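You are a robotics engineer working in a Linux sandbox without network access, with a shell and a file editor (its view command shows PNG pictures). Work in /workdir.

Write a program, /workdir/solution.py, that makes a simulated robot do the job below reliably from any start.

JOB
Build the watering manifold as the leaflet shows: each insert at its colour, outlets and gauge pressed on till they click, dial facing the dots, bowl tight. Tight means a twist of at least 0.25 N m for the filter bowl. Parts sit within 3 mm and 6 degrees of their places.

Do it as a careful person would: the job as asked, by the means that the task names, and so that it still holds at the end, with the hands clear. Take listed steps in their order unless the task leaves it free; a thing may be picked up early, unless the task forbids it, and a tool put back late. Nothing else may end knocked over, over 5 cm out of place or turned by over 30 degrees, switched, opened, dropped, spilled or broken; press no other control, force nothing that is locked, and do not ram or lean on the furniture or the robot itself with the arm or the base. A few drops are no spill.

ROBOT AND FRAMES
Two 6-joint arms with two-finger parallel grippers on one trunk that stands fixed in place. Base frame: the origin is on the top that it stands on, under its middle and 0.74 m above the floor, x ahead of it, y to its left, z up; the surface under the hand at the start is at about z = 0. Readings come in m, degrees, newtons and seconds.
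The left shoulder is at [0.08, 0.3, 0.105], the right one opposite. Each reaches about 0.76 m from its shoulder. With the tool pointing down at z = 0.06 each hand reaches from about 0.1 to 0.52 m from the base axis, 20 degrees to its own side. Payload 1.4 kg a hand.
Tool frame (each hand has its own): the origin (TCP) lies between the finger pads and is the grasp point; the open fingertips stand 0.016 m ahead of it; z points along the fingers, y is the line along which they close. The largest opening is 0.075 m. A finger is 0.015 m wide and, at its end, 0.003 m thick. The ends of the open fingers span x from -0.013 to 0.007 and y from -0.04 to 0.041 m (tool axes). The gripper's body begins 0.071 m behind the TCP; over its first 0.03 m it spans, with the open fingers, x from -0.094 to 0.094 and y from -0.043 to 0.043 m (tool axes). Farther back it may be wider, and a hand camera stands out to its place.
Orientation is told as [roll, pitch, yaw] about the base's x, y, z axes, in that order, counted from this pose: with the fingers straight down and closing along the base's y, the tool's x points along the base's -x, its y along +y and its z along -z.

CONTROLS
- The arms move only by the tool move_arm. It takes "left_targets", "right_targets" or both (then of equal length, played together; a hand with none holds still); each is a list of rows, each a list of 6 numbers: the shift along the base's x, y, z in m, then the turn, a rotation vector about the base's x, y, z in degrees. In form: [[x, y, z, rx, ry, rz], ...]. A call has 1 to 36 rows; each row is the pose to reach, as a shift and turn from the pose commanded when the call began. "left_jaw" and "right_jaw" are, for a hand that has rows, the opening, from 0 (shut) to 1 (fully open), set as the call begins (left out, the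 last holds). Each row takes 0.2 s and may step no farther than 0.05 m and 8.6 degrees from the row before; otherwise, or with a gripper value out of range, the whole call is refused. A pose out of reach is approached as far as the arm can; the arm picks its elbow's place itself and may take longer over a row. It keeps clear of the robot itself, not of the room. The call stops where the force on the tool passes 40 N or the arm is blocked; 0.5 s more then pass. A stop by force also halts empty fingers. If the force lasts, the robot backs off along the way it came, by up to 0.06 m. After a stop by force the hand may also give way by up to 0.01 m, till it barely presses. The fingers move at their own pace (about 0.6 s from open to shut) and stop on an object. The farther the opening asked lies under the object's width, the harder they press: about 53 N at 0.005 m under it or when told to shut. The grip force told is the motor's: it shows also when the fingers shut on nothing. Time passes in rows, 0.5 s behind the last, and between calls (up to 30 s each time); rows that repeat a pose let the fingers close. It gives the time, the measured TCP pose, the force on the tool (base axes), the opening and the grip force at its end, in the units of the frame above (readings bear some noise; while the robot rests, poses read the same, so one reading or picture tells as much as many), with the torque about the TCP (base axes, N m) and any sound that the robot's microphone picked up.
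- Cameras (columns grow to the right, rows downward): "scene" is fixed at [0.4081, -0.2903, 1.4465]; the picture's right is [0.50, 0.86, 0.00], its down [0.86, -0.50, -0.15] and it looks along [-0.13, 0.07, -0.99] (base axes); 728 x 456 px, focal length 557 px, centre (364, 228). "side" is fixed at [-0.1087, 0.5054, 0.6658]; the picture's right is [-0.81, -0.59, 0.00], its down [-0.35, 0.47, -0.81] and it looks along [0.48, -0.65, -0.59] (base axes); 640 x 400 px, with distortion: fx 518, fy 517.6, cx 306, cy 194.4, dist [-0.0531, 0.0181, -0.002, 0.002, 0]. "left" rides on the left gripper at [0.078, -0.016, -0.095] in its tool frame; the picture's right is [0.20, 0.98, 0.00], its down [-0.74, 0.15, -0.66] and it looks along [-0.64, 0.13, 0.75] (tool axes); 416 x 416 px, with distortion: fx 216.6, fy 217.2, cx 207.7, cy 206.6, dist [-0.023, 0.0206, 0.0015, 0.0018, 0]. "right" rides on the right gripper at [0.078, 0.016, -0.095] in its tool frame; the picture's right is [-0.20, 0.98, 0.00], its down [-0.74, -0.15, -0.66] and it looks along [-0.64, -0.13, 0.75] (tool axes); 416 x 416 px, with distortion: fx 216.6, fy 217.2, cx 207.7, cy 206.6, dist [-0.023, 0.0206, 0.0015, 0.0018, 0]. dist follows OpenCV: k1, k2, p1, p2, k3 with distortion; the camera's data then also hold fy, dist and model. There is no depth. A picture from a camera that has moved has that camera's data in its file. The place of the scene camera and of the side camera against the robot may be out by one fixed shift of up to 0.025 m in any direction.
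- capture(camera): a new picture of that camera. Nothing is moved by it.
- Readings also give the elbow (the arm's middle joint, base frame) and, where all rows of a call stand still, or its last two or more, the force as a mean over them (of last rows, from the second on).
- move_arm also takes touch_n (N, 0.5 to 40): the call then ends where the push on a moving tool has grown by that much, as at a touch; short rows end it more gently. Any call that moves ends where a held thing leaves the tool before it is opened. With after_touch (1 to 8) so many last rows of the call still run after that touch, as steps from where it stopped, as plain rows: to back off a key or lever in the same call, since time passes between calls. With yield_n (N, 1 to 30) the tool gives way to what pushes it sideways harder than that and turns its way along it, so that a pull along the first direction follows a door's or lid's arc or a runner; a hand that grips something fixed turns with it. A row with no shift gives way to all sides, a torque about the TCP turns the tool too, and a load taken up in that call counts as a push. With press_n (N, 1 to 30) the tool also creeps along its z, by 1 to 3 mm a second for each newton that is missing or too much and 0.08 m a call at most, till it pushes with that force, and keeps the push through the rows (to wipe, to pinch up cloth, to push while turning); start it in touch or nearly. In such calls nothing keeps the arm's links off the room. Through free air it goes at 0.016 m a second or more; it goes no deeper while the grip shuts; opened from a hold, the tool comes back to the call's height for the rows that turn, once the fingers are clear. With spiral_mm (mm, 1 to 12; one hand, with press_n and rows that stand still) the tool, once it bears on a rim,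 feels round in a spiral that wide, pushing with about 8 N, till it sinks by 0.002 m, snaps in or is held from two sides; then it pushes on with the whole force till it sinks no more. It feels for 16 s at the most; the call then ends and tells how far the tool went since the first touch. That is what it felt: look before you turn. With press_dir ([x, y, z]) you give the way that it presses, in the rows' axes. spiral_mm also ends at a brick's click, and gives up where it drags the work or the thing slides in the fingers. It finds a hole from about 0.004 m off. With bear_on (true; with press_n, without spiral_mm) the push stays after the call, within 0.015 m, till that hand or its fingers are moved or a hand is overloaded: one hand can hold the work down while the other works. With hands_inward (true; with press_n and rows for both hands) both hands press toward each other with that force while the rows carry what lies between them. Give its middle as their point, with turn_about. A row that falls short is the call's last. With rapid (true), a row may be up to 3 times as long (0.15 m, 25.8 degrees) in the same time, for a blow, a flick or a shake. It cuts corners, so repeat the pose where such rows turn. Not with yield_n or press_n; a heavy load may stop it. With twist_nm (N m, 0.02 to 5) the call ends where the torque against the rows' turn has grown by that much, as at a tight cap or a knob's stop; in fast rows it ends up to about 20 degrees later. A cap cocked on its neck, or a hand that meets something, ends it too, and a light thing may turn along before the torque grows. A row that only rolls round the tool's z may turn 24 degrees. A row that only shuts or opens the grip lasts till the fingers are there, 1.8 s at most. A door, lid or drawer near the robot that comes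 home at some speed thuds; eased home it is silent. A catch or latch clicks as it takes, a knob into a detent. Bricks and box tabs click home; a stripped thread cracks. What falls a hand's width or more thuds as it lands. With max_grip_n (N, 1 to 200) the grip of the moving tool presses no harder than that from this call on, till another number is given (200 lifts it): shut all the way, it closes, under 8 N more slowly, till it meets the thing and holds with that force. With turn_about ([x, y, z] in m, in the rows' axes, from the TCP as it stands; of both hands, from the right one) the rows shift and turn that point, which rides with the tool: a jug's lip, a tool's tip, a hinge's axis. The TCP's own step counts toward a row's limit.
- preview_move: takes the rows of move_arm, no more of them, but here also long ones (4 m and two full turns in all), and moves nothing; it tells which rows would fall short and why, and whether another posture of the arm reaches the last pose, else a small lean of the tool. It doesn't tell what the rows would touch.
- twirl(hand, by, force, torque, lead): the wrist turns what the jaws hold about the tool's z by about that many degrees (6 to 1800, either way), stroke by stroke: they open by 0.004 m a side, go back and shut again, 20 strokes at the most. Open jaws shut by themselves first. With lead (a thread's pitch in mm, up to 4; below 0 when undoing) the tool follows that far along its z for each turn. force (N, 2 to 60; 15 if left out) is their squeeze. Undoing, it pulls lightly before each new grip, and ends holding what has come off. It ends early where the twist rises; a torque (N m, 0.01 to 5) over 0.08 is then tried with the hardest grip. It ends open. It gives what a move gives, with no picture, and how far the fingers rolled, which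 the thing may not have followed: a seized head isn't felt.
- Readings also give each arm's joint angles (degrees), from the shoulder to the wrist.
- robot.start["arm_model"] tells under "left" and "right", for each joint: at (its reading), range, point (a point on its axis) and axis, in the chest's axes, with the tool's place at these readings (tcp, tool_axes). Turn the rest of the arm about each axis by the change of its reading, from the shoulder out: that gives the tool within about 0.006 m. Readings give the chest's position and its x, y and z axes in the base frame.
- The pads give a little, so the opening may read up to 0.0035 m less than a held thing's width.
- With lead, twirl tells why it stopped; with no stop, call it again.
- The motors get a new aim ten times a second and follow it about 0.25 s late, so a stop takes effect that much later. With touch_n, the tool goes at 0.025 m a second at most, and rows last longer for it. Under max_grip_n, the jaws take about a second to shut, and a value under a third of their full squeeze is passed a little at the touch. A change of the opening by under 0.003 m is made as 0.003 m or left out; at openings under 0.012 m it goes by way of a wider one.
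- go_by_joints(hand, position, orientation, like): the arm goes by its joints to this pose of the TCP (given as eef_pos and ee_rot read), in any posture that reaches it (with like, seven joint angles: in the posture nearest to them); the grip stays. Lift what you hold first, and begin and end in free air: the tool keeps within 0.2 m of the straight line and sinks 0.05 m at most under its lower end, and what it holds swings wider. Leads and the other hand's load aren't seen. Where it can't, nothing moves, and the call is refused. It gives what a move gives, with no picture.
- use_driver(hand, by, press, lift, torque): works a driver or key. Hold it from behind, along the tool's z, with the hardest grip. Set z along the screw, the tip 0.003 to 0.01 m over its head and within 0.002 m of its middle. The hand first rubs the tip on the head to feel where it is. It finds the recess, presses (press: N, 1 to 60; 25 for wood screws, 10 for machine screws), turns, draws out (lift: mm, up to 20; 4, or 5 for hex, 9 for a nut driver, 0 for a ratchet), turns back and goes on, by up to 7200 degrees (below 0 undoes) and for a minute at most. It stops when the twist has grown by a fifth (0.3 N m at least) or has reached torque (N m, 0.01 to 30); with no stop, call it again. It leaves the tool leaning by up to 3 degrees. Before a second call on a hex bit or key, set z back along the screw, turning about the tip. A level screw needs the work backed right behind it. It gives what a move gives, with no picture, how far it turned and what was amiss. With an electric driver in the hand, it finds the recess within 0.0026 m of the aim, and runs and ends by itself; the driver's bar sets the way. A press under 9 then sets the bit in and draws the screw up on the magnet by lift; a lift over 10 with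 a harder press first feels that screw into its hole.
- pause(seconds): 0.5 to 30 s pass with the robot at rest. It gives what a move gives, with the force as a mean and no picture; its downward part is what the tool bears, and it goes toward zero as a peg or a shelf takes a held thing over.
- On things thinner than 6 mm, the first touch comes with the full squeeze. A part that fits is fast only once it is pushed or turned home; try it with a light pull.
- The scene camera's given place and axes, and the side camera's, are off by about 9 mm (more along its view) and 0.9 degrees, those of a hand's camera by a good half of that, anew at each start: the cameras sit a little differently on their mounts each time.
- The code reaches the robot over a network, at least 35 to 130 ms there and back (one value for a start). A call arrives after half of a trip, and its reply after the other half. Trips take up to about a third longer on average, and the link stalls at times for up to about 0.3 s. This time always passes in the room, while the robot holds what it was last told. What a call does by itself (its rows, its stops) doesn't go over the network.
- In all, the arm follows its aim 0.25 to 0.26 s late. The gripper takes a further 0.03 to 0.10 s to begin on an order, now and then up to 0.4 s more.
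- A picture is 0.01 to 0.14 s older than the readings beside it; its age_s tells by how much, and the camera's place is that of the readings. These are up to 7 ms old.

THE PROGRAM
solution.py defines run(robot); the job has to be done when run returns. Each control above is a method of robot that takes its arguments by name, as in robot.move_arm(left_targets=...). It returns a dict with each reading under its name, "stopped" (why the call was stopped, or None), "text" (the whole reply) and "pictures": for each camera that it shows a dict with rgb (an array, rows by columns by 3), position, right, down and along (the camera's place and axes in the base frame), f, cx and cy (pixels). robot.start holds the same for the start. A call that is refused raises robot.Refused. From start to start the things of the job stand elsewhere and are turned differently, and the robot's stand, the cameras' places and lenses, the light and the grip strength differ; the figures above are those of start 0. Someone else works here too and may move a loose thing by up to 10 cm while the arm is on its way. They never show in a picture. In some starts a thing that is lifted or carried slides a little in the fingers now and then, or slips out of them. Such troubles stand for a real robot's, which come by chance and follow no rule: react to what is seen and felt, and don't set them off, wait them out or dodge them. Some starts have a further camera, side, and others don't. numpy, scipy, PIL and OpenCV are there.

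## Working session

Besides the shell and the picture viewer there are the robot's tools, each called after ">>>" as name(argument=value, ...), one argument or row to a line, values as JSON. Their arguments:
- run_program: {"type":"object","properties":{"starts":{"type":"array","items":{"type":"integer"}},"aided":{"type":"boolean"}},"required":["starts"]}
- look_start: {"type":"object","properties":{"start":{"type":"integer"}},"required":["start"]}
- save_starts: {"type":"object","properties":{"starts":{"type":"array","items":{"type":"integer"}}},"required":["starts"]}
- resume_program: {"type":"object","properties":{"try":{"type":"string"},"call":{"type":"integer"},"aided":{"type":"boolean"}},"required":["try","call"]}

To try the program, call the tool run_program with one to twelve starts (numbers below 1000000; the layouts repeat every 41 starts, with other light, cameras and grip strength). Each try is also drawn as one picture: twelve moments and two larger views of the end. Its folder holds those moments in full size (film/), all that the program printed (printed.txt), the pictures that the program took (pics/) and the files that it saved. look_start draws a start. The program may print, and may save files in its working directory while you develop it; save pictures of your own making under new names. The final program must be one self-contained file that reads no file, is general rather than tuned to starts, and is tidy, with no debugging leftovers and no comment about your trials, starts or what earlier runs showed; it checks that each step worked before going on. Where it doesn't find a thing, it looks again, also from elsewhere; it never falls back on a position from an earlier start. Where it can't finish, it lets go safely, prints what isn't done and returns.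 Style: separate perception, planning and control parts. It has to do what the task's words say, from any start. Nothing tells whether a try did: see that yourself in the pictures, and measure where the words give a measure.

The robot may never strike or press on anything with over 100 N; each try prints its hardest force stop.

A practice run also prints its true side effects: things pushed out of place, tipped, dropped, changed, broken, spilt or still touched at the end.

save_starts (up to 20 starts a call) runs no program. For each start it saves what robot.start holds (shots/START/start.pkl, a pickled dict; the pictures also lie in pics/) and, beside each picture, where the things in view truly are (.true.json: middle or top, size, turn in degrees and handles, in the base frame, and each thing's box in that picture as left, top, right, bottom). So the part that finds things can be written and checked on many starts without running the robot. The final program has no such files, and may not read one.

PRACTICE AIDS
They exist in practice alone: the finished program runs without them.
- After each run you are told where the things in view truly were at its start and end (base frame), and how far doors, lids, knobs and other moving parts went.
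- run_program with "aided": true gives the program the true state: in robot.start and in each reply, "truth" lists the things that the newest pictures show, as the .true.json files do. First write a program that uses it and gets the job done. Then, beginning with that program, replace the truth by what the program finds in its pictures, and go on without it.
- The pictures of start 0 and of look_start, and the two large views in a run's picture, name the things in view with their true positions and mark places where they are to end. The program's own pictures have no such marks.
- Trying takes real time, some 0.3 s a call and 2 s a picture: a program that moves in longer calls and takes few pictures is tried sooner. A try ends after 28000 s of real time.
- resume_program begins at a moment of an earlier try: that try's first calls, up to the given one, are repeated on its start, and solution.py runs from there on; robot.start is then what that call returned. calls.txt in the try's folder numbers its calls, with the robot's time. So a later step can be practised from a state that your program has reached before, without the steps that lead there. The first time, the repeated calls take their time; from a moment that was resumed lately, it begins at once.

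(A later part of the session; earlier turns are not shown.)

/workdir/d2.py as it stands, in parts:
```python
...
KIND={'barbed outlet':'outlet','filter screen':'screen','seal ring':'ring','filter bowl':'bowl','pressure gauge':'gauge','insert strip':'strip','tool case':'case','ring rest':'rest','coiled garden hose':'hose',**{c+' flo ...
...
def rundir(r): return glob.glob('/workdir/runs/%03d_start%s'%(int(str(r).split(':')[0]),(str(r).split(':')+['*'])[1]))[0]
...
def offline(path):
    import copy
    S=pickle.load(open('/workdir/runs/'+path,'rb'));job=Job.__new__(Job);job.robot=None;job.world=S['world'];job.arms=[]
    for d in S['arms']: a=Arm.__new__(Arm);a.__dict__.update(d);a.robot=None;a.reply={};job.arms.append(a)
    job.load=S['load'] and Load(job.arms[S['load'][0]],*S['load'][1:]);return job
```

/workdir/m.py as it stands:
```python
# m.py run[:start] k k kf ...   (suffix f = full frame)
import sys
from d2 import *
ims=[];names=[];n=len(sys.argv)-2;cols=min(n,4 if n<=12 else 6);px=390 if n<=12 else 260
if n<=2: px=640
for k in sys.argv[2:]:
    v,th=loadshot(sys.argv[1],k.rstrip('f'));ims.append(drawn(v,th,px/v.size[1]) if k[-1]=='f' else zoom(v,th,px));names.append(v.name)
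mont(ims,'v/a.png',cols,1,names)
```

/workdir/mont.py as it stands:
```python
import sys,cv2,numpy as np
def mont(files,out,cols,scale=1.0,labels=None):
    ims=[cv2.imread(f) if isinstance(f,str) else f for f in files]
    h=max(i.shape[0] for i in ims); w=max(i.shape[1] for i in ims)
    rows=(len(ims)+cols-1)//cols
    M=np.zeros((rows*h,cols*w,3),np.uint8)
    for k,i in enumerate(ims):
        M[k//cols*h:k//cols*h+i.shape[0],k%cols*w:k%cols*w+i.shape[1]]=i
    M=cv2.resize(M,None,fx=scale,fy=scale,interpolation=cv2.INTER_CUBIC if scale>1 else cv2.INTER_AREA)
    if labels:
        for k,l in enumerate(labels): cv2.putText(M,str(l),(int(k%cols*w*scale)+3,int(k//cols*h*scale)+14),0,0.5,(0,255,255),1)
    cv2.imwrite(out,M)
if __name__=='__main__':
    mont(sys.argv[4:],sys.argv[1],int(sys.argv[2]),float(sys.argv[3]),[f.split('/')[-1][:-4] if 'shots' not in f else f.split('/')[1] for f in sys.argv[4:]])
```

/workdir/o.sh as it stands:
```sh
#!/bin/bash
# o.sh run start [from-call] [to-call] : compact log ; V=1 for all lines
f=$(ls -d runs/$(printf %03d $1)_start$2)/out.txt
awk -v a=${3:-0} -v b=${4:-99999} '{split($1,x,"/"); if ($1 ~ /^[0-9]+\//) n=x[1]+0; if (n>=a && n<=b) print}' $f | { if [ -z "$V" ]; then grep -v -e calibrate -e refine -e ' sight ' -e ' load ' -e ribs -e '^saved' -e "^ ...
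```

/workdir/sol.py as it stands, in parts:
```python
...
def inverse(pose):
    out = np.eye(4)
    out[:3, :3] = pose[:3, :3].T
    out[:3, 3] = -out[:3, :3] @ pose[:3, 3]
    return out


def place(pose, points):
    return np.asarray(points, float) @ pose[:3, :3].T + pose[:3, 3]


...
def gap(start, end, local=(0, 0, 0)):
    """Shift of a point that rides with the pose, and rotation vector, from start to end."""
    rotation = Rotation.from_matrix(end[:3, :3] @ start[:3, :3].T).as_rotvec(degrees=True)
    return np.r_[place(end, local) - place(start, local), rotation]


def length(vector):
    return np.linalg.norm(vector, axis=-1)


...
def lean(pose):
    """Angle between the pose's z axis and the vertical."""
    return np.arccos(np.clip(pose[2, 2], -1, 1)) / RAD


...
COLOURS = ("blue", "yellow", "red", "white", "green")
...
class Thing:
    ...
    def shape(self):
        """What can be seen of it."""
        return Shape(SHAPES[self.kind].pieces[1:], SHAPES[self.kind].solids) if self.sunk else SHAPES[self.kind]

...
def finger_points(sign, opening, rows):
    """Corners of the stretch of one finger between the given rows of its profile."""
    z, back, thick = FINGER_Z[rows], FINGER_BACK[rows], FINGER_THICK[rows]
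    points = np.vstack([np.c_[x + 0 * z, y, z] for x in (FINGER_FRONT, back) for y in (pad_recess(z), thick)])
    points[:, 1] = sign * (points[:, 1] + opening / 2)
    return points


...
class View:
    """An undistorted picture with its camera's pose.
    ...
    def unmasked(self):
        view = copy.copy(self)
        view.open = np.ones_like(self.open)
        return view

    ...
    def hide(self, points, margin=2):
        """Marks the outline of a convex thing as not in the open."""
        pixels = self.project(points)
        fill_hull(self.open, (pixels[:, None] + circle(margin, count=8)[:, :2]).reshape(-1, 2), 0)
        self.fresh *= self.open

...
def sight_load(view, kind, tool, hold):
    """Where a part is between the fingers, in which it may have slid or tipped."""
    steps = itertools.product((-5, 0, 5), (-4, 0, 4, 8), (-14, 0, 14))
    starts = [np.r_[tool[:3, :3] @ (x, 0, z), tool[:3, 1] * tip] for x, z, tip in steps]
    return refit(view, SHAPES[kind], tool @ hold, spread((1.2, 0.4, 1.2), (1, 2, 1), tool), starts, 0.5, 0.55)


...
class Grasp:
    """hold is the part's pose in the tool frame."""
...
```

View /workdir/v/a.png

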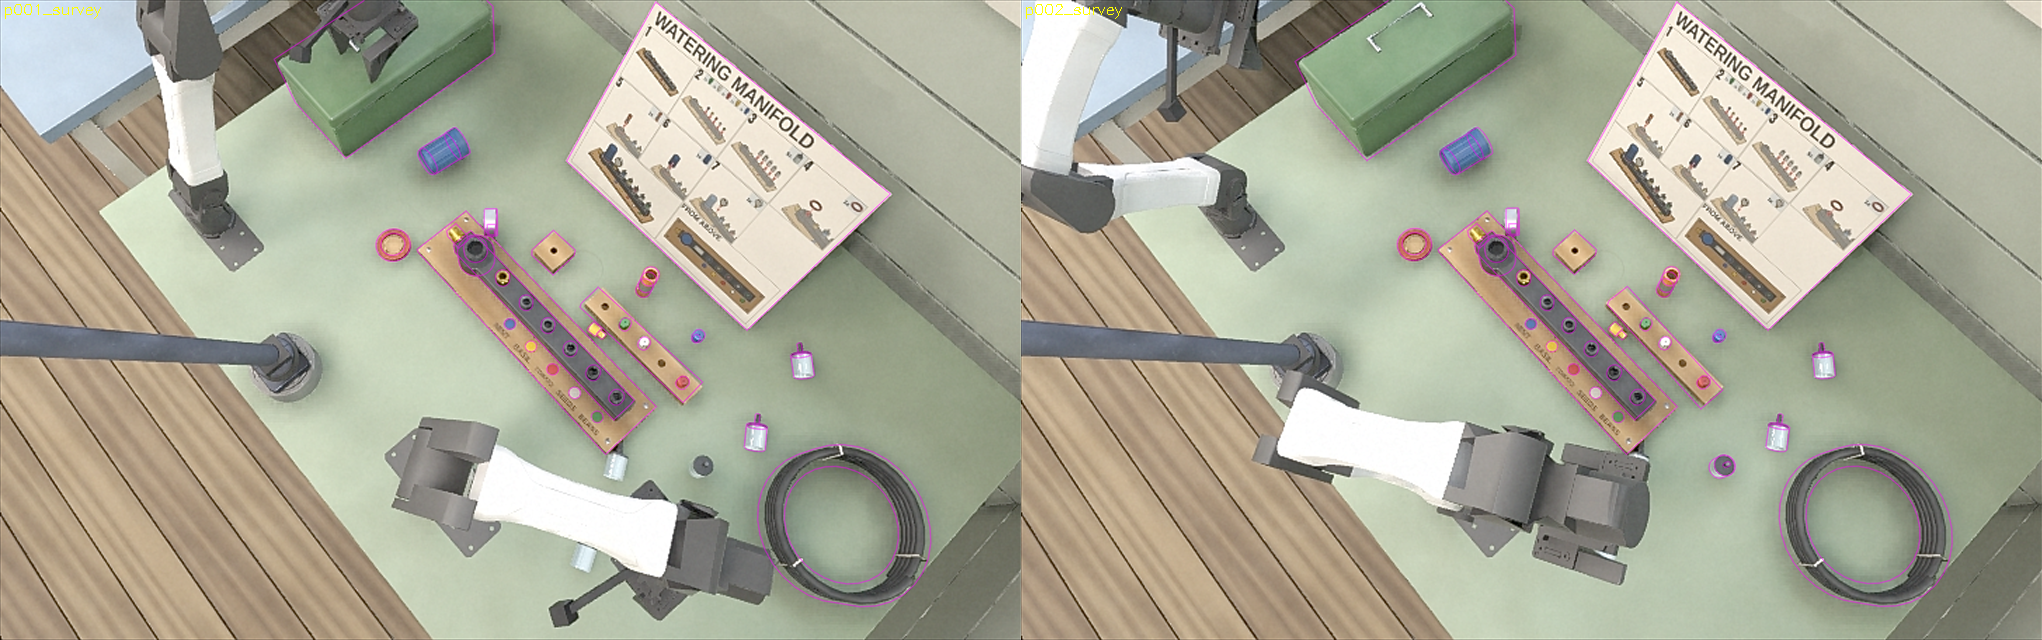

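```bash
cd /workdir && cat > t28.py <<'EOF'
# t28.py RUN name from to : truth of a thing at each capture
from d2 import *
import sys
np.set_printoptions(precision=0,suppress=True,linewidth=200)
L=pickle.load(open(rundir(sys.argv[1])+'/calls.pkl','rb'));name=sys.argv[2];a,b=map(int,sys.argv[3:5]);last=None;out=[]
for n,(nm,kw,r) in enumerate(L,1):
    for th in r.get('truth') or []:
        c=np.r_[np.array(th['centre'])*1000,th['tilt']]
        if name in th['name'] and a<=n<=b and (nm=='capture' or len(sys.argv)>5) and (last is None or length(c-last)>0.5):
            out.append('%d%s'%(n,c));last=c
print(' '.join(out))
EOF
./py t28.py 31:9 "red flow" 168 260; ./py t28.py 31:12 "red flow" 150 1100;  V=1 ./o.sh 31 12 185 290 | grep -e load -e push -e verify -e deliver -e lowered -e fetch | cut -c1-130; ls runs/031_start9 | grep pkl | sed -n 28,34p | tr '\n' ' '
```

```text
171[ 290. -599.   30.   90.] 175[ 294. -377.   80.    1.] 179[ 292. -378.   80.    1.] 183[ 292. -377.   77.   11.] 198[ 293. -374.   69.   12.] 202[ 293. -376.   85.   11.] 208[ 293. -375.   78.   11.] 221[ 290. -376.   63.   12.] 247[ 291. -375.   60.    6.]
156[ 401. -515.    8.   90.] 180[ 402. -516.   30.   90.] 183[224.  21.  34.  90.] 194[223.  19.   8.  90.] 202[225.  21.  33.  91.] 205[ 342. -372.   79.    0.] 208[ 341. -374.   78.    0.] 211[ 342. -375.   74.    0.] 228[ 345. -373.   70.   10.] 232[ 342. -374.   84.    9.] 236[ 344. -374.   81.    8.] 243[ 343. -375.   76.    8.] 256[ 340. -376.   63.   10.] 282[ 341. -375.   62.    8.] 535[ 341. -375.   61.    6.] 558[ 341. -375.   60.    3.]
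190/288s fetch [230 20 8.5] 90 4.13 ((r 46 0)) [-16.3 0 29.2] 30
202/301s load [-0.5 -0.2 -0.6 -0.1 0.1 -0.1] 27 0.6 15.4
202/301s deliver 3.9 ((r 46 0))
205/309s load [-0.7 0 -0.3 0 -0.5 -0.] 29 0.604 15.4
208/311s load [-0.6 0 -0.3 0 -0.4 0.] 28 0.596 15.4
211/313s load [-2.5 -0.9 1 1 -7.2 1.4] 35 0.686 15.4
219/321s lowered [-1.3 3.9 8.4] [-0.7 0.7 3.4]
220/322s push 5 [-1.5 3.5 6.9] 0.716 [-0.2 0.5 7.]
221/323s push 10 [-2.2 3.1 5.9] 0.61 [-1.2 -0.2 12.4]
222/325s push 16 [-2.5 1.9 4.4] 0.294 [-0.5 -1.1 19.1]
223/326s push 18.7 [-3.6 1 2.] 0.743 [-0.8 -0.6 20.]
224/327s push 18.7 [-4.7 0.3 0.9] 0.961 [-0.2 -0.4 20.4]
225/328s push 18.7 [-4.2 0.7 1.2] 0.906 [-0.7 0.8 22.]
228/330s load [-0.2 -0.1 0.1 0.1 -0.8 0.1] 36 0.692 15.4
229/332s deliver 3.98 ((r 54 0))
232/335s load [-0.2 -0.1 0.1 0 -0.9 0.] 35 0.673 15.4
236/338s load [-0.3 0 0.2 0 -0.8 0.] 36 0.692 15.4
243/343s load [-0.3 -0.1 0.2 0.1 -0.7 0.1] 37 0.712 15.4
247/348s lowered [-1.7 -0.6 5.2] [-4 -1.2 5.7]
248/349s push 5 [-1.4 -1.4 3.7] 0.838 [-0.6 -1.4 7.1]
249/350s push 10 [-0.1 -2.8 -0.9] 0.89 [1.8 -0.1 11.3]
250/351s push 16 [-0.5 -3.6 -2.8] 1.25 [2 -1.1 18.]
251/353s push 18.3 [-1.5 -4.8 -5.1] 1.76 [2 0.8 19.9]
252/354s push 18.3 [-1.4 -4.6 -5.4] 1.73 [1 1.9 21.3]
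253/355s push 18.3 [-1.7 -4.8 -5.8] 1.84 [-0.7 1 22.1]
256/357s load [-0.2 -0.1 0.1 0.1 -1.3 0.1] 36 0.679 15.4
263/367s verify red insert [0.7 -0.4 3.1 1.3 1.4 9.5] 33 0.688 ((insert [340 -376 63.] 10 19))
266/372s verify red insert [-0.3 0.1 2.8 1.2 0.2 -19.8] 43 0.935 ((insert [340 -376 63.] 10 19))
266/372s fetch [346.8 -377 59.8] 1.21 2.58 ((r 0 0)) [1 0 36.5] 30
275/384s push 5 [0.4 -0.6 2.2] 1.63 [1.8 0 7.4]
276/385s push 10 [0.2 -0.6 1.8] 1.76 [2.5 0.3 13.5]
277/386s push 16 [0.1 -0.6 1.2] 1.76 [0.6 0.6 16.9]
278/388s push 22 [-0.3 -0.8 0.2] 1.9 [1.3 1.1 24.1]
279/389s push 28 [-0.7 -2.8 -3.2] 1.71 [1.8 0.6 27.4]
282/391s load [-0.4 -0.4 -0.7 0 -1.6 -0.] 32 0.582 15.4
286/395s verify red insert [0 0.4 0.4 1.7 1.8 1.8] 43 0.977 ((insert [341 -375 62.] 8 19))
p027_pregrasp.pkl p028_load.pkl p029_load.pkl p030_load.pkl p031_load.pkl p032_load.pkl p033_load.pkl 
```

```bash
cd /workdir && ./py m.py 31:9 28 29 30 31 33 38 39 41
```

```text
(no output)
```

View /workdir/v/a.png

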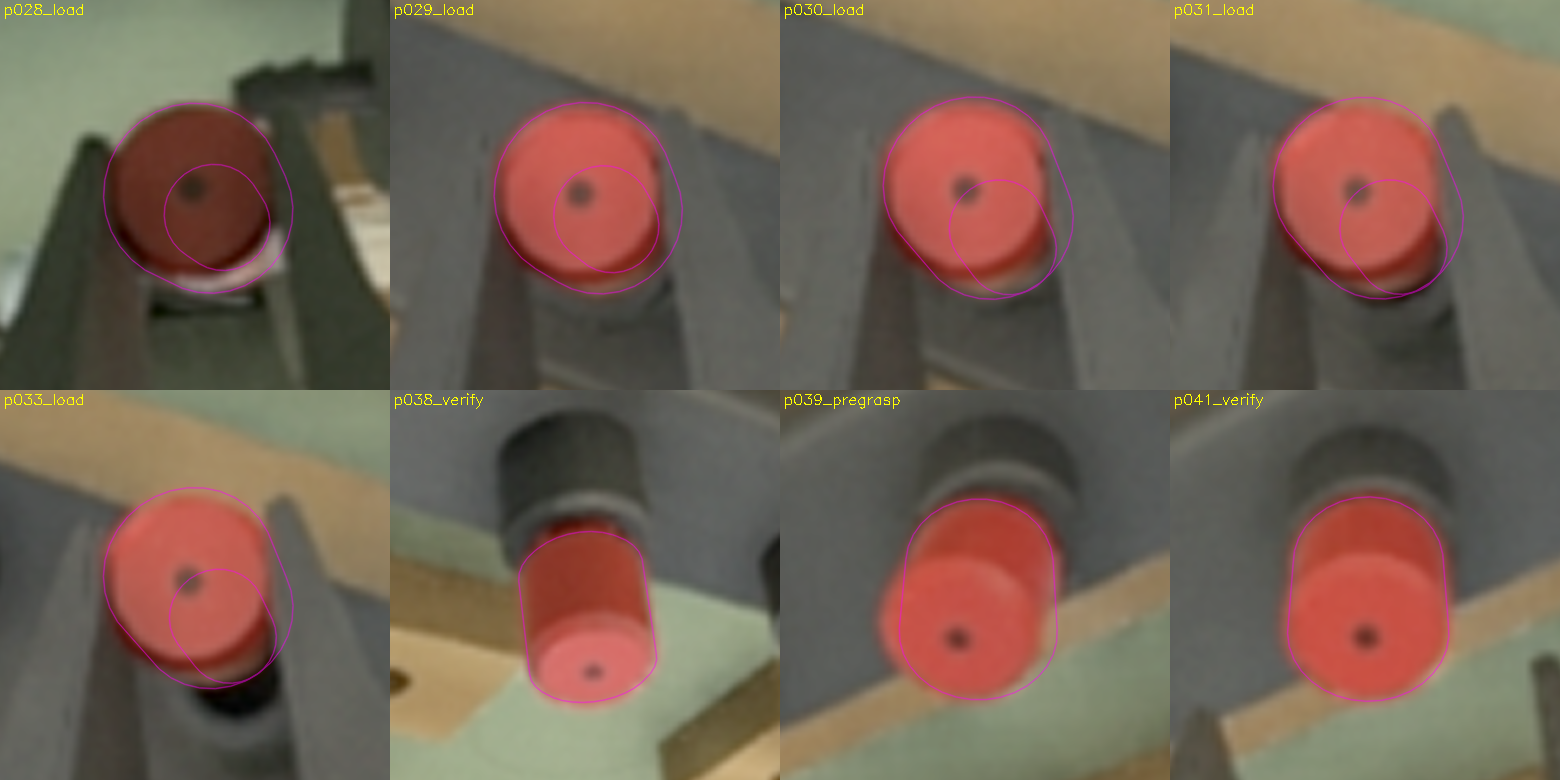

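```bash
cd /workdir && cat > t29.py <<'EOF'
# real slides: truth centre in the camera frame during each hold
from d2 import *
import sys
np.set_printoptions(precision=0,suppress=True,linewidth=200)
NAME={v:k for k,v in KIND.items()};tot=0
for R in sys.argv[1:]:
  for d in sorted(glob.glob('runs/%03d_start*'%int(R))):
    seqs=[];offs=[]
    for f in sorted(glob.glob(d+'/p*.pkl')):
        tag=f.split('/')[-1][5:-4]
        if tag=='pregrasp': seqs.append([])
        if tag!='load': continue
        p,pose,things,tr,n=pickle.load(open(f,'rb'));t=things[0]
        c=[(np.array(x['centre'])*1000,x['tilt']) for x in tr or [] if x['name']==NAME[t.kind]]
        if not c: continue
        c,tilt=min(c,key=lambda x:length(x[0]-t.middle))
        if length(c-t.middle)<45: seqs[-1].append((n,pose,t,c,tilt));offs.append(c-t.middle)
    off=np.median(offs,axis=0)
    for s in seqs:
        if len(s)<2: continue
        tot+=1
        loc=np.array([place(inverse(pose),c-off) for n,pose,t,c,tilt in s]);h0=inverse(s[0][1])@s[0][2].pose
        dl=np.array([tilt-lean(pose@h0) for n,pose,t,c,tilt in s]);err=np.array([tilt-lean(t.pose) for n,pose,t,c,tilt in s])
        step=length(np.diff(loc,axis=0))
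        if step.max()>5 or np.abs(dl).max()>5 or np.abs(err).max()>5:
            print(d[5:],s[0][2].kind,s[0][0],'step',step,'tilt-first',dl,'tilt-believed',err)
print(tot)
EOF
./py t29.py 29 31 | cut -c1-210
```

```text
029_start0 outlet 338 step [7. 2. 1.] tilt-first [ 2.  1. -2. -1.] tilt-believed [ 2. -2.  1.  2.]
029_start0 outlet 388 step [5. 0. 1.] tilt-first [-22. -20. -20. -20.] tilt-believed [-22.   1.   1.   1.]
029_start0 outlet 434 step [5.] tilt-first [-0. -0.] tilt-believed [-0. -0.]
029_start0 outlet 512 step [10.] tilt-first [-1. -1.] tilt-believed [-1. -2.]
029_start0 outlet 532 step [6. 0. 1.] tilt-first [ 0. -0. -0.  0.] tilt-believed [ 0. -0. -0.  0.]
029_start0 bowl 703 step [10.] tilt-first [0. 0.] tilt-believed [0. 1.]
029_start0 gauge 914 step [7. 1. 1.] tilt-first [-3.  1. -2. -2.] tilt-believed [-3. -0.  1.  1.]
029_start14 outlet 509 step [6.] tilt-first [1. 1.] tilt-believed [1. 1.]
029_start19 gauge 863 step [1. 1. 1. 0. 1. 1. 1. 1. 1. 1. 1. 1.] tilt-first [-5.  3. -5. -5. -5. -5. -5. -5. -4. -4. -4. -4. -4.] tilt-believed [-5. -2.  1.  2.  2.  2.  0.  2.  2.  2.  2.  1. -8.]
029_start22 gauge 817 step [1. 1. 1. 0. 1. 1. 1. 1.] tilt-first [-7.  5. -7. -7. -7. -7. -7. -7. -7.] tilt-believed [-7. -1. -0.  2.  2.  2.  2.  2.  2.]
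029_start22 gauge 875 step [ 2.  1.  1. 15.  0.  0.  2.] tilt-first [-3.  3.  3.  2. 42. 41. 40. 41.] tilt-believed [-3.  1. -4.  9. 48. 46. 44. 49.]
029_start22 gauge 988 step [2. 1. 0. 1.] tilt-first [-4.  2. -4. -4. -3.] tilt-believed [-4. -2.  2.  2. -5.]
029_start25 gauge 891 step [1. 1. 1. 1. 1. 0. 1. 1. 1. 1. 1. 1.] tilt-first [-5.  4. -5. -6. -6. -5. -6. -5. -6. -6. -6. -6. -5.] tilt-believed [ -5.  -1.   2.   1.   1.   1.   1.   2.   1.   1.   1.   0. -11.]
029_start26 red 177 step [1. 1. 1. 2. 1. 0. 1. 1.] tilt-first [-0.  0.  0. -0.  1.  1.  1.  1.  0.] tilt-believed [-0.  0. -8.  5. 10. 10. 10. 10. 10.]
029_start26 white 260 step [2. 1. 1. 1.] tilt-first [-9.  9. -1. -3. -4.] tilt-believed [-9.  3.  2.  3.  2.]
029_start3 yellow 118 step [2. 1. 1. 1. 1. 0. 1. 1.] tilt-first [-7.  6.  8.  8.  8.  8.  8.  8.  7.] tilt-believed [-7.  5.  7.  7.  9.  9.  9.  9.  7.]
029_start3 outlet 580 step [7.] tilt-first [1. 1.] tilt-believed [1. 0.]
029_start3 ring 647 step [5. 1. 1.] tilt-first [-1. -1. -1. -0.] tilt-believed [-1. -1. -1.  1.]
029_start3 gauge 961 step [2. 0. 0. 0. 4.] tilt-first [-5.  3.  6.  0.  5. -5.] tilt-believed [-5. -1.  3. -3.  9. -9.]
029_start3 gauge 1008 step [3. 0. 1. 1.] tilt-first [-5.  4. -4. -2. -1.] tilt-believed [-5.  2. -0.  2. -3.]
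029_start30 blue 53 step [6.] tilt-first [-0. -0.] tilt-believed [-0.  0.]
029_start30 outlet 366 step [6. 0. 1.] tilt-first [ 0. -1. -1. -0.] tilt-believed [ 0. -1. -1. -0.]
029_start30 outlet 532 step [7.] tilt-first [-1. -2.] tilt-believed [-1. -1.]
029_start30 outlet 558 step [5. 0. 0.] tilt-first [-1.  1.  1.  1.] tilt-believed [-1.  1.  1.  1.]
029_start30 bowl 721 step [6.] tilt-first [1. 0.] tilt-believed [1. 1.]
029_start30 gauge 871 step [4. 2. 0. 1.] tilt-first [-7.  5. -6. -7. -6.] tilt-believed [ -7.   0.  -2.   1. -12.]
029_start36 yellow 93 step [1. 1. 0. 1.] tilt-first [-0.  1.  1.  1.  0.] tilt-believed [-0.  1.  0.  1. -8.]
029_start36 red 160 step [3. 1. 0. 1. 1. 0. 1. 1.] tilt-first [-1. -0.  0.  1.  1.  0.  0.  1.  1.] tilt-believed [-1. -8.  6.  8.  8.  8.  8.  8.  8.]
029_start36 gauge 1027 step [2. 1. 1. 1.] tilt-first [-6.  4. -6. -6. -6.] tilt-believed [-6. -1.  2.  1. -9.]
029_start37 outlet 524 step [2. 0. 0.] tilt-first [-0.  6.  6. -6.] tilt-believed [-0.  1.  1.  1.]
029_start37 gauge 816 step [2. 0. 1. 1.] tilt-first [-6.  5.  4. -2. -3.] tilt-believed [-6.  5.  3.  2. -1.]
029_start5 outlet 411 step [7.] tilt-first [-0.  0.] tilt-believed [-0. -0.]
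029_start5 outlet 438 step [7. 1. 1.] tilt-first [ 0.  0. -0. -0.] tilt-believed [ 0.  0. -0. -0.]
029_start7 blue 51 step [8.] tilt-first [-1. -1.] tilt-believed [-1. -1.]
029_start7 blue 75 step [6. 0. 0. 2.] tilt-first [ 2.  2.  2. -1. -2.] tilt-believed [ 2. -1. -1.  0. -7.]
029_start7 white 221 step [4. 0. 2. 1.] tilt-first [-0. -1. -1. -0. -1.] tilt-believed [-0. -0. -1.  1. -9.]
029_start7 outlet 411 step [5. 1. 1.] tilt-first [-0. -0.  0. -0.] tilt-believed [-0. -0.  0. -0.]
029_start7 outlet 454 step [5. 0. 1.] tilt-first [-0.  1.  1.  1.] tilt-believed [-0.  1.  1.  1.]
029_start7 outlet 502 step [8.] tilt-first [-0. -1.] tilt-believed [-0. -1.]
029_start7 bowl 664 step [5.] tilt-first [0. 0.] tilt-believed [0. 0.]
029_start7 bowl 691 step [7. 1. 0. 0.] tilt-first [-1.  1.  1. -1. -2.] tilt-believed [-1.  1.  0. -0. -0.]
029_start7 gauge 834 step [5.] tilt-first [-2. -2.] tilt-believed [-2. -2.]
029_start7 gauge 911 step [2. 0. 1. 1.] tilt-first [-1.  1.  1.  0.  0.] tilt-believed [ -1.  -0.   0.   0. -11.]
031_start10 outlet 567 step [6.] tilt-first [-0.  1.] tilt-believed [-0.  0.]
031_start10 bowl 816 step [13.] tilt-first [-0. -1.] tilt-believed [-0. -1.]
031_start12 red 202 step [2. 1. 0. 1. 1. 0. 1. 1.] tilt-first [ 0. -1. -1. -0.  1.  0.  0. -0. -1.] tilt-believed [ 0. -1. -1. -7.  9.  9.  7.  8.  8.]
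031_start12 gauge 973 step [2. 0. 0. 1.] tilt-first [-6.  4. -5. -5. -2.] tilt-believed [-6. -0.  0. -1. -3.]
031_start17 red 144 step [5. 0. 1. 1.] tilt-first [1. 1. 1. 0. 1.] tilt-believed [1. 1. 0. 1. 1.]
031_start17 bowl 678 step [6.] tilt-first [1. 1.] tilt-believed [1. 1.]
031_start17 gauge 843 step [1. 1. 2. 0. 2. 0. 1. 1.] tilt-first [-7.  6.  2. -4.  3. -5. -3. -6. -0.] tilt-believed [-7.  5.  2. -2.  2.  0.  0. -1.  2.]
031_start18 outlet 500 step [5.] tilt-first [-1. -1.] tilt-believed [-1. -1.]
031_start20 bowl 651 step [5.] tilt-first [1. 0.] tilt-believed [1. 0.]
031_start4 white 185 step [1. 1. 1. 1.] tilt-first [-11.  13.  -5.  -7.  -6.] tilt-believed [-11.   4.   3.   3.   2.]
031_start4 bowl 636 step [6.] tilt-first [ 0. -1.] tilt-believed [ 0. -0.]
031_start4 gauge 841 step [3. 1. 1. 1. 3. 1. 1. 1. 3. 1. 1. 2.] tilt-first [-6.  4.  1.  1.  4. -1. -0. -3. -4. -2. -2. -0.  1.] tilt-believed [-6.  4.  4.  3.  3.  2.  2.  1. -0.  1.  1.  2.  1.]
031_start6 bowl 916 step [6.] tilt-first [0. 1.] tilt-believed [0. 1.]
031_start6 gauge 1108 step [3. 0. 1. 1.] tilt-first [-7.  6. -5. -6. -6.] tilt-believed [-7. -0. -1.  2.  0.]
031_start9 red 171 step [2. 1. 1. 1. 1. 0. 1. 1.] tilt-first [-1.  0.  0.  1.  1.  1.  1.  1.  1.] tilt-believed [ -1.  -0. -10.  10.  11.  10.  10.  11.  10.]
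444
```

```bash
cd /workdir && cat > t30.py <<'EOF'
# in-hand fits with / without the near finger masked
from d2 import *
import sys
np.set_printoptions(precision=0,suppress=True,linewidth=200)
NAME={v:k for k,v in KIND.items()};kinds=sys.argv[1].split(',');res={}
for R in sys.argv[2:]:
  for d in sorted(glob.glob('runs/%03d_start*'%int(R))):
    job=offline(d[5:]+'/state_prep.pkl');L=pickle.load(open(d+'/calls.pkl','rb'));mount=job.arms[0].calibration.mount;seqs=[]
    for f in sorted(glob.glob(d+'/p*.pkl')):
        tag=f.split('/')[-1][5:-4]
        if tag=='pregrasp': seqs.append([])
        if tag!='load': continue
        p,pose,things,tr,n=pickle.load(open(f,'rb'));t=things[0]
        if L[n-1][1]['camera']!='right' or ('insert' if t.kind in COLOURS else t.kind) not in kinds: continue
        c=[(np.array(x['centre'])*1000,x['tilt']) for x in tr or [] if x['name']==NAME[t.kind]]
        if c: seqs[-1].append((n,View(p,pose),t,*min(c,key=lambda x:length(x[0]-t.middle)),L[n-2][2]['right_opening']*1000))
    for s in seqs:
        if not s: continue
        h0=inverse(s[0][1].pose@inverse(mount))@s[0][2].pose;tilt=Grasp(h0,0,0).tilt
        for m in (None,0,1):
            anchor=h0
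            for n,v,t,c,tt,op in s[1:4]:
                tool=v.pose@inverse(mount);w=v.unmasked()
                if m is not None:
                    for rows in (slice(0,5),slice(4,8),slice(7,None)): w.hide(place(tool,finger_points(1,op,rows)),m)
                fit=sight_load(w,t.kind,tool,anchor);sl=gap(anchor,inverse(tool)@fit.pose,t.shape.middle)
                res.setdefault((t.kind if t.kind not in COLOURS else 'insert','end' if 30<tilt<60 else 'other',m),[]).append((fit.share,length(sl[:3]),length(sl[3:]),abs(tt-lean(fit.pose)),abs(sl[1])))
for k,r in sorted(res.items(),key=str):
    r=np.array(r);print(k,len(r),'share p5 %.2f p50 %.2f'%tuple(np.percentile(r[:,0],(5,50))),'shift rms %.2f max %.1f'%(np.sqrt((r[:,1]**2).mean()),r[:,1].max()),'turn rms %.2f n>4 %d'%(np.sqrt((r[:,2]**2).mean()),(r[:,2]>4).sum()),'lean err rms %.2f'%np.sqrt((r[:,3]**2).mean()),'y %.2f'%r[:,4].mean())
EOF
(./py t30.py insert 29 31 > /tmp/a.txt &  ./py t30.py gauge,screen 29 31 > /tmp/b.txt; wait); cat /tmp/a.txt /tmp/b.txt
```

```text
('insert', 'end', 0) 33 share p5 0.59 p50 0.77 shift rms 0.44 max 0.8 turn rms 0.80 n>4 0 lean err rms 2.29 y 0.08
('insert', 'end', 1) 33 share p5 0.59 p50 0.77 shift rms 0.45 max 0.8 turn rms 0.81 n>4 0 lean err rms 2.32 y 0.09
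('insert', 'end', None) 33 share p5 0.53 p50 0.57 shift rms 0.63 max 2.7 turn rms 1.53 n>4 1 lean err rms 2.56 y 0.11
('insert', 'other', 0) 331 share p5 0.73 p50 0.88 shift rms 0.27 max 0.7 turn rms 0.69 n>4 0 lean err rms 1.09 y 0.07
('insert', 'other', 1) 331 share p5 0.73 p50 0.88 shift rms 0.28 max 0.7 turn rms 0.70 n>4 0 lean err rms 1.09 y 0.07
('insert', 'other', None) 331 share p5 0.61 p50 0.74 shift rms 0.28 max 1.2 turn rms 0.84 n>4 1 lean err rms 0.93 y 0.07
('gauge', 'other', 0) 123 share p5 0.48 p50 0.63 shift rms 2.09 max 6.9 turn rms 3.30 n>4 33 lean err rms 1.55 y 0.36
('gauge', 'other', 1) 123 share p5 0.48 p50 0.63 shift rms 2.09 max 6.9 turn rms 3.32 n>4 34 lean err rms 1.65 y 0.36
('gauge', 'other', None) 123 share p5 0.41 p50 0.62 shift rms 2.24 max 7.2 turn rms 3.44 n>4 34 lean err rms 1.43 y 0.34
('screen', 'other', 0) 72 share p5 0.73 p50 0.85 shift rms 0.43 max 1.5 turn rms 0.51 n>4 0 lean err rms 0.53 y 0.05
('screen', 'other', 1) 72 share p5 0.72 p50 0.85 shift rms 0.42 max 1.5 turn rms 0.51 n>4 0 lean err rms 0.53 y 0.05
('screen', 'other', None) 72 share p5 0.72 p50 0.80 shift rms 0.44 max 1.6 turn rms 0.49 n>4 0 lean err rms 0.56 y 0.04
```

```bash
cd /workdir && cat t23.py | head -30; ./py t23.py 31 screen | cut -c1-200; ./py t23.py 31 gauge | cut -c1-200
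```

```text
import re,glob,sys
run=sys.argv[1];want=sys.argv[2]
for f in sorted(glob.glob('runs/%03d_*/out.txt'%int(run))):
    seat=None;row=None
    for l in open(f,errors='ignore'):
        l=re.sub(' +',' ',l.strip()).replace('[ ','[')
        w=l.split(' ')
        if len(w)<2: continue
        if w[1]=='=====': seat=' '.join(w[2:])
        if seat and want in seat:
            if w[1]=='deliver': ch=l[l.index('(('):]
            if w[1]=='load': load=' '.join(w[-3:-1])
            if w[1]=='aligned': al=l[l.index('['):l.index(']')].split()[:2]
            if w[1]=='lowered':
                if row: print(row)
                row='%s %s %s al%s ld(%s) low%s'%(f.split('start')[1].split('/')[0],w[0].split('/')[0],ch,' '.join(al),load,l[l.index('['):l.index(']')+1])
            if w[1]=='fastened' and row: row+=' fast'+l[l.index('['):]
            if w[1]=='SETBACK' and row: row+=' MISS'
            if 'snap' in l and row: row+=' snap'
    if row: print(row)
10 735 ((r -24 0)) al[0.1 -0.3 ld(128 0.757) low[-0.2 1. -1.1] fast[2.6 -3. 0. ]
11 637 ((r -12 0)) al[0.3 -0.2 ld(125 0.735) low[-0. -1.1 0.3] fast[0.3 -1.1 0.5]
12 743 ((r -24 0)) al[0.4 -0.4 ld(129 0.782) low[1. -0.5 -0.2] fast[1.1 -3. 0.1]
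15 622 ((r -24 0)) al[0. -0.3 ld(128 0.711) low[1. -0. 15.6] fast[0. 0.8 16. ] MISS
15 642 ((r -25 0)) al[0.3 -0.6 ld(132 0.737) low[0. 0.8 15.9] fast[0.1 0.6 15.9] MISS
15 667 ((r -25 0)) al[-0.1 0.1 ld(126 0.696) low[-1.2 1.9 -0.9] fast[1.6 -3. -0.2]
17 629 ((r -24 0)) al[0.5 0.1 ld(159 0.903) low[0.9 0.1 -0.4] fast[1.2 -2.9 0.1]
18 642 ((r 0 0)) al[0.3 0.1 ld(116 0.817) low[0.4 -0.8 0. ] fast[0.1 0.5 0.3]
20 625 ((r -12 0)) al[-0.2 -0.1 ld(124 0.765) low[0.5 -1.8 0.2] fast[0.1 -0.6 0.2]
24 655 ((r -12 0)) al[0.1 -0.3 ld(143 0.769) low[1.3 -0.9 0.5] fast[3.4 -3.9 0.9]
4 613 ((r -12 0)) al[0.3 -0.2 ld(122 0.819) low[0.9 -0.4 -0.1] fast[0.2 -0.3 0.5]
6 684 ((r -12 0)) al[0.4 0.7 ld(125 0.735) low[0.4 -0.5 12.6] fast[0.1 -0.3 12.9] MISS
6 700 ((r -12 0)) al[0.1 -0.2 ld(132 0.776) low[-0.5 1.1 16.8] fast[-0. -0.2 16.9] MISS
6 722 ((r -13 0)) al[0.3 -0.8 ld(129 0.768) low[0.5 0.4 16.8] fast[1.9 -1.3 17.4] MISS
6 767 ((r -12 0)) al[-0.3 -0.2 ld(123 0.741) low[1.2 -2.3 18. ] fast[1.6 -2.4 18.2] MISS
6 790 ((r -12 0)) al[-0.4 -0.2 ld(128 0.762) low[-1.4 0.9 17.8] fast[-1.3 1.1 17.8] MISS
6 810 ((r -12 0)) al[0.2 0.1 ld(127 0.756) low[0.8 -1.6 17.1] fast[0.4 -0.8 17.5] MISS
6 849 ((r -12 0)) al[-0.3 0.1 ld(125 0.758) low[1. -1.6 17.3] fast[2. -2.9 17.5] MISS
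6 864 ((r -15 0)) al[-0.3 0.1 ld(131 0.78) low[-1.1 0.5 16.6] fast[0. -0.5 16.4] MISS
6 890 ((r -16 0)) al[0.8 0.1 ld(131 0.775) low[0.2 -0.4 -0.1] fast[-0.6 0.3 -0.2]
11 847 ((r -26 0)) al[-0.4 -0.1 ld(86 0.465) low[0.6 0.4 2. ] snap
12 994 ((r -63 0) (r -24 0)) al[0.2 -0.5 ld(56.3 0.645) low[-1.8 0.5 1.1] fast[3.4 -0.8 2.7] snap
15 926 ((r -62 0) (r -24 0)) al[-1.1 -0.3 ld(57.4 0.638) low[0.1 0.7 2.4] fast[0.4 0.2 2.6] snap
17 860 ((r -65 0) (r -24 0)) al[-0.9 0. ld(50.1 0.69) low[0.9 0.3 12. ] fast[0.2 0.8 11.5] MISS
17 885 ((r -60 0) (r -24 0)) al[-0. -0.2 ld(64.7 0.629) low[0.4 5.6 2.4] fast[-0.7 3.2 3.2] snap
18 855 ((r -58 0) (r -24 0)) al[-0.2 -0.5 ld(34.4 0.809) low[-3.1 -0.6 2. ] fast[-1.7 -0.4 3. ] snap
20 825 ((r 0 0)) al[-0.3 -0.1 ld(126 0.733) low[-0.4 0.2 1.1] snap
24 859 ((r 0 0) (r -24 0)) al[0. 0.4 ld(116 0.624) low[-0.8 0.4 0.8] fast[-0.2 -0.2 1.8] snap
4 860 ((r -64 0) (r -24 0)) al[-0.4 -1.2 ld(41.6 0.805) low[-1.6 0. 10.6] fast[-0.9 0.7 11.9] MISS
4 878 ((r -60 0) (r -24 0)) al[0.3 -0.4 ld(51.4 0.642) low[-0.4 2.2 12. ] fast[-0.2 1.1 11.8] MISS
4 897 ((r -61 0) (r -24 0)) al[-0.1 -0.4 ld(45.1 0.774) low[-2.3 -0.2 2. ] fast[0.9 0.1 3. ] snap
6 1128 ((r -59 0) (r -24 0)) al[-0.1 -0.5 ld(51.2 0.776) low[-0.7 -0.5 1. ] fast[-1.4 -0.1 1.6] snap
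```

```bash
cd /workdir && cat > /tmp/t.py <<'EOF'
from d2 import *
np.set_printoptions(precision=1,suppress=True,linewidth=200)
import re
for st,ns in ((6,(684,700,722,767,790,810,849,864,890)),(15,(622,642,667)),(4,(613,)),(11,(637,)),(20,(625,)),(24,(655,))):
    d=rundir('31:%d'%st);L=pickle.load(open(d+'/calls.pkl','rb'))
    head=[np.array(x['centre'])*1000 for x in L[-1][2]['truth'] or [] if x['name']=='filter screen']
    for n in ns:
        out=[]
        for k in range(n-7,n+1):
            for x in L[k-1][2].get('truth') or []:
                if x['name']=='filter screen': out.append('%d,%d,%d/%d'%(*np.round(np.array(x['centre'])*1000),x['tilt']))
        print(st,n,' '.join(out))
EOF
./py /tmp/t.py; for st in 6 15; do ls runs/031_start$st | grep pkl | grep "^p1[0-4]" | tr '\n' ' ' | sed 's/.pkl//g'; echo; done; V=1 ./o.sh 31 6 660 725 | grep -e sight -e load -e aligned -e lowered | cut -c1-120
```

```text
6 684 340,-56,98/0 341,-55,98/1 341,-56,98/1 341,-56,98/1 341,-56,98/1 340,-56,95/1 341,-55,91/1 341,-55,90/1
6 700 340,-57,101/1 338,-59,97/0 340,-57,97/0 339,-57,98/0 339,-57,98/0 339,-57,98/0 341,-56,98/1 343,-55,94/1
6 722 342,-56,98/0 342,-56,98/0 342,-56,98/0 342,-56,98/0 342,-56,98/0 342,-56,98/0 341,-57,95/1 341,-56,95/2
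6 767 341,-57,97/0 341,-57,97/0 341,-57,97/1 340,-56,97/0 340,-56,97/1 340,-56,97/1 340,-56,96/0 340,-57,95/0
6 790 339,-58,98/0 339,-58,98/0 339,-58,98/0 339,-58,98/0 339,-58,98/0 339,-57,98/0 343,-54,96/1 343,-54,95/1
6 810 341,-56,96/1 341,-56,96/1 341,-56,96/1 341,-56,96/1 341,-56,96/1 342,-55,97/1 342,-55,97/1 341,-56,94/1
6 849 339,-56,100/0 339,-56,100/0 340,-56,98/0 340,-56,98/0 340,-56,98/0 340,-56,98/0 339,-57,95/0 339,-57,95/1
6 864 338,-58,102/0 338,-58,102/0 338,-58,102/0 339,-57,98/1 339,-58,98/1 339,-58,98/1 342,-54,96/1 342,-55,94/0
6 890 341,-55,97/1 342,-55,97/1 341,-56,94/1 341,-55,88/1 341,-55,85/1 341,-55,81/1 342,-55,81/1 341,-55,77/1
15 622 338,-157,98/1 338,-157,98/1 338,-157,98/1 338,-157,98/1 338,-157,98/1 339,-156,98/1 341,-155,97/1 341,-155,94/2
15 642 338,-158,98/1 338,-158,98/1 338,-157,98/1 338,-157,98/1 338,-157,98/1 338,-157,98/1 341,-156,95/1 342,-155,94/1
15 667 340,-155,97/1 341,-155,93/1 341,-155,90/1 341,-155,87/1 341,-155,84/1 341,-155,79/2 341,-155,77/2 342,-154,77/0
4 613 341,-57,98/1 341,-57,98/1 341,-56,95/1 341,-56,92/1 341,-56,88/1 341,-56,84/1 342,-56,78/1 342,-56,77/1
11 637 291,-155,96/0 291,-155,96/0 291,-155,92/0 292,-155,90/0 292,-155,86/0 292,-155,82/0 292,-155,77/0 292,-155,77/0
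20 625 341,-155,97/0 341,-155,97/0 341,-155,92/0 341,-155,91/0 341,-155,86/0 341,-155,80/0 341,-155,77/0 341,-155,77/0
24 655 341,-56,95/1 341,-56,96/1 342,-55,93/0 342,-55,88/0 342,-55,84/0 342,-55,79/0 342,-55,77/0 342,-55,77/0
p100_load p101_load p102_load p103_verify p104_verify p105_inspect_screen p106_pregrasp p107_load p108_load p109_load p110_load p111_load p112_load p113_load p114_load p115_load p116_load p117_load p118_load p119_load p120_load p121_pregrasp p122_load p123_load p124_load p125_load p126_load p127_load p128_load p129_load p130_load p131_load p132_load p133_load p134_load p135_load p136_pregrasp p137_load p138_load p139_load p140_load p141_load p142_load p143_load p144_load p145_load p146_load p147_load p148_load p149_load 
p100_load p101_load p102_load p103_load p104_load p105_load p106_load p107_load p108_load p109_load p110_load p111_load p112_verify p113_verify p114_inspect_bowl p115_pregrasp p116_load p117_load p118_pregrasp p119_load p120_load p121_pregrasp p122_load p123_load p124_load p125_load p126_load p127_verify p128_inspect_gauge p129_pregrasp p130_load p131_load p132_pregrasp p133_load p134_load p135_load p136_load p137_load p138_pregrasp p139_load p140_load p141_verify 
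665/871s load [0.3 -0.4 -1.2 -0.2 0 0.] 143 0.851 23.9
668/874s load [0.2 -0.4 -0.7 -0.5 0.6 0.1] 139 0.813 23.9
668/874s sight (74 0.987 [0.4 0.3 0.3 -0.1 0.1 -0.2])
670/875s load [0.1 -0.4 -0.6 -0.5 0.7 0.] 142 0.83 23.9
670/875s sight (73 0.973 [0.1 0 0 -0.1 0 -0.1])
677/880s load [0.1 -0.4 -0.6 -0.4 0.6 -0.] 125 0.735 23.9
677/880s sight (68 0.958 [-0.1 -0.3 -0.2 0 0.1 0.1])
681/884s aligned [0.4 0.7 0.7 0.2 -0.3 0.1]
684/887s lowered [0.4 -0.5 12.6] [1.8 1.1 0.8]
687/889s load [-0.1 -0.5 -0.6 -0.4 0 -0.] 115 0.685 23.9
687/889s sight (65 0.929 [0.2 0 -0.3 -0.1 0 -0.1])
691/893s load [-0.1 -0.4 -0.6 -0.4 0.3 -0.] 133 0.787 23.9
691/893s sight (65 0.929 [0.4 0.3 0.3 0 0.1 -0.1])
693/894s load [0 -0.5 -0.6 -0.4 0.3 0.] 134 0.793 23.9
693/894s sight (65 0.929 [0 0 0 0 0 0.])
698/898s load [-0.1 -0.5 -0.6 -0.4 0.3 0.] 132 0.776 23.9
698/898s sight (66 0.943 [-0.2 -0.1 0 0.1 0.1 0.1])
698/898s aligned [0.1 -0.2 0.5 0 -0.2 0.1]
700/900s lowered [-0.5 1.1 16.8] [0.6 0.7 1.4]
703/902s load [0.4 -0.4 -0.8 -0.7 1.2 0.2] 110 0.64 23.9
703/902s sight (67 0.957 [0.2 -0.1 -0.4 -0.1 -0.1 -0.])
707/906s load [0 -0.5 -0.7 -0.3 0.3 -0.1] 132 0.776 23.9
707/906s sight (81 0.964 [0.9 -0.5 0.2 0.1 0 -0.2])
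709/907s load [0.1 -0.4 -0.8 -0.3 0.3 -0.] 133 0.787 23.9
709/907s sight (80 0.952 [0 0 0.1 0 0 -0.])
716/912s load [0 -0.4 -0.6 -0.5 0.3 0.1] 129 0.768 23.9
716/912s sight (68 0.958 [-0.4 0.4 -0.2 -0.1 0.1 -0.2])
720/916s aligned [0.3 -0.8 -0.1 -0.1 0.1 -0.]
722/918s lowered [0.5 0.4 16.8] [1.8 1.8 4.4]
725/920s load [0.8 -0.5 -0.9 -0.5 2.6 0.1] 129 0.746 23.9
725/920s sight (66 0.943 [0.2 -0.2 -0.2 0 0 0.1])
```

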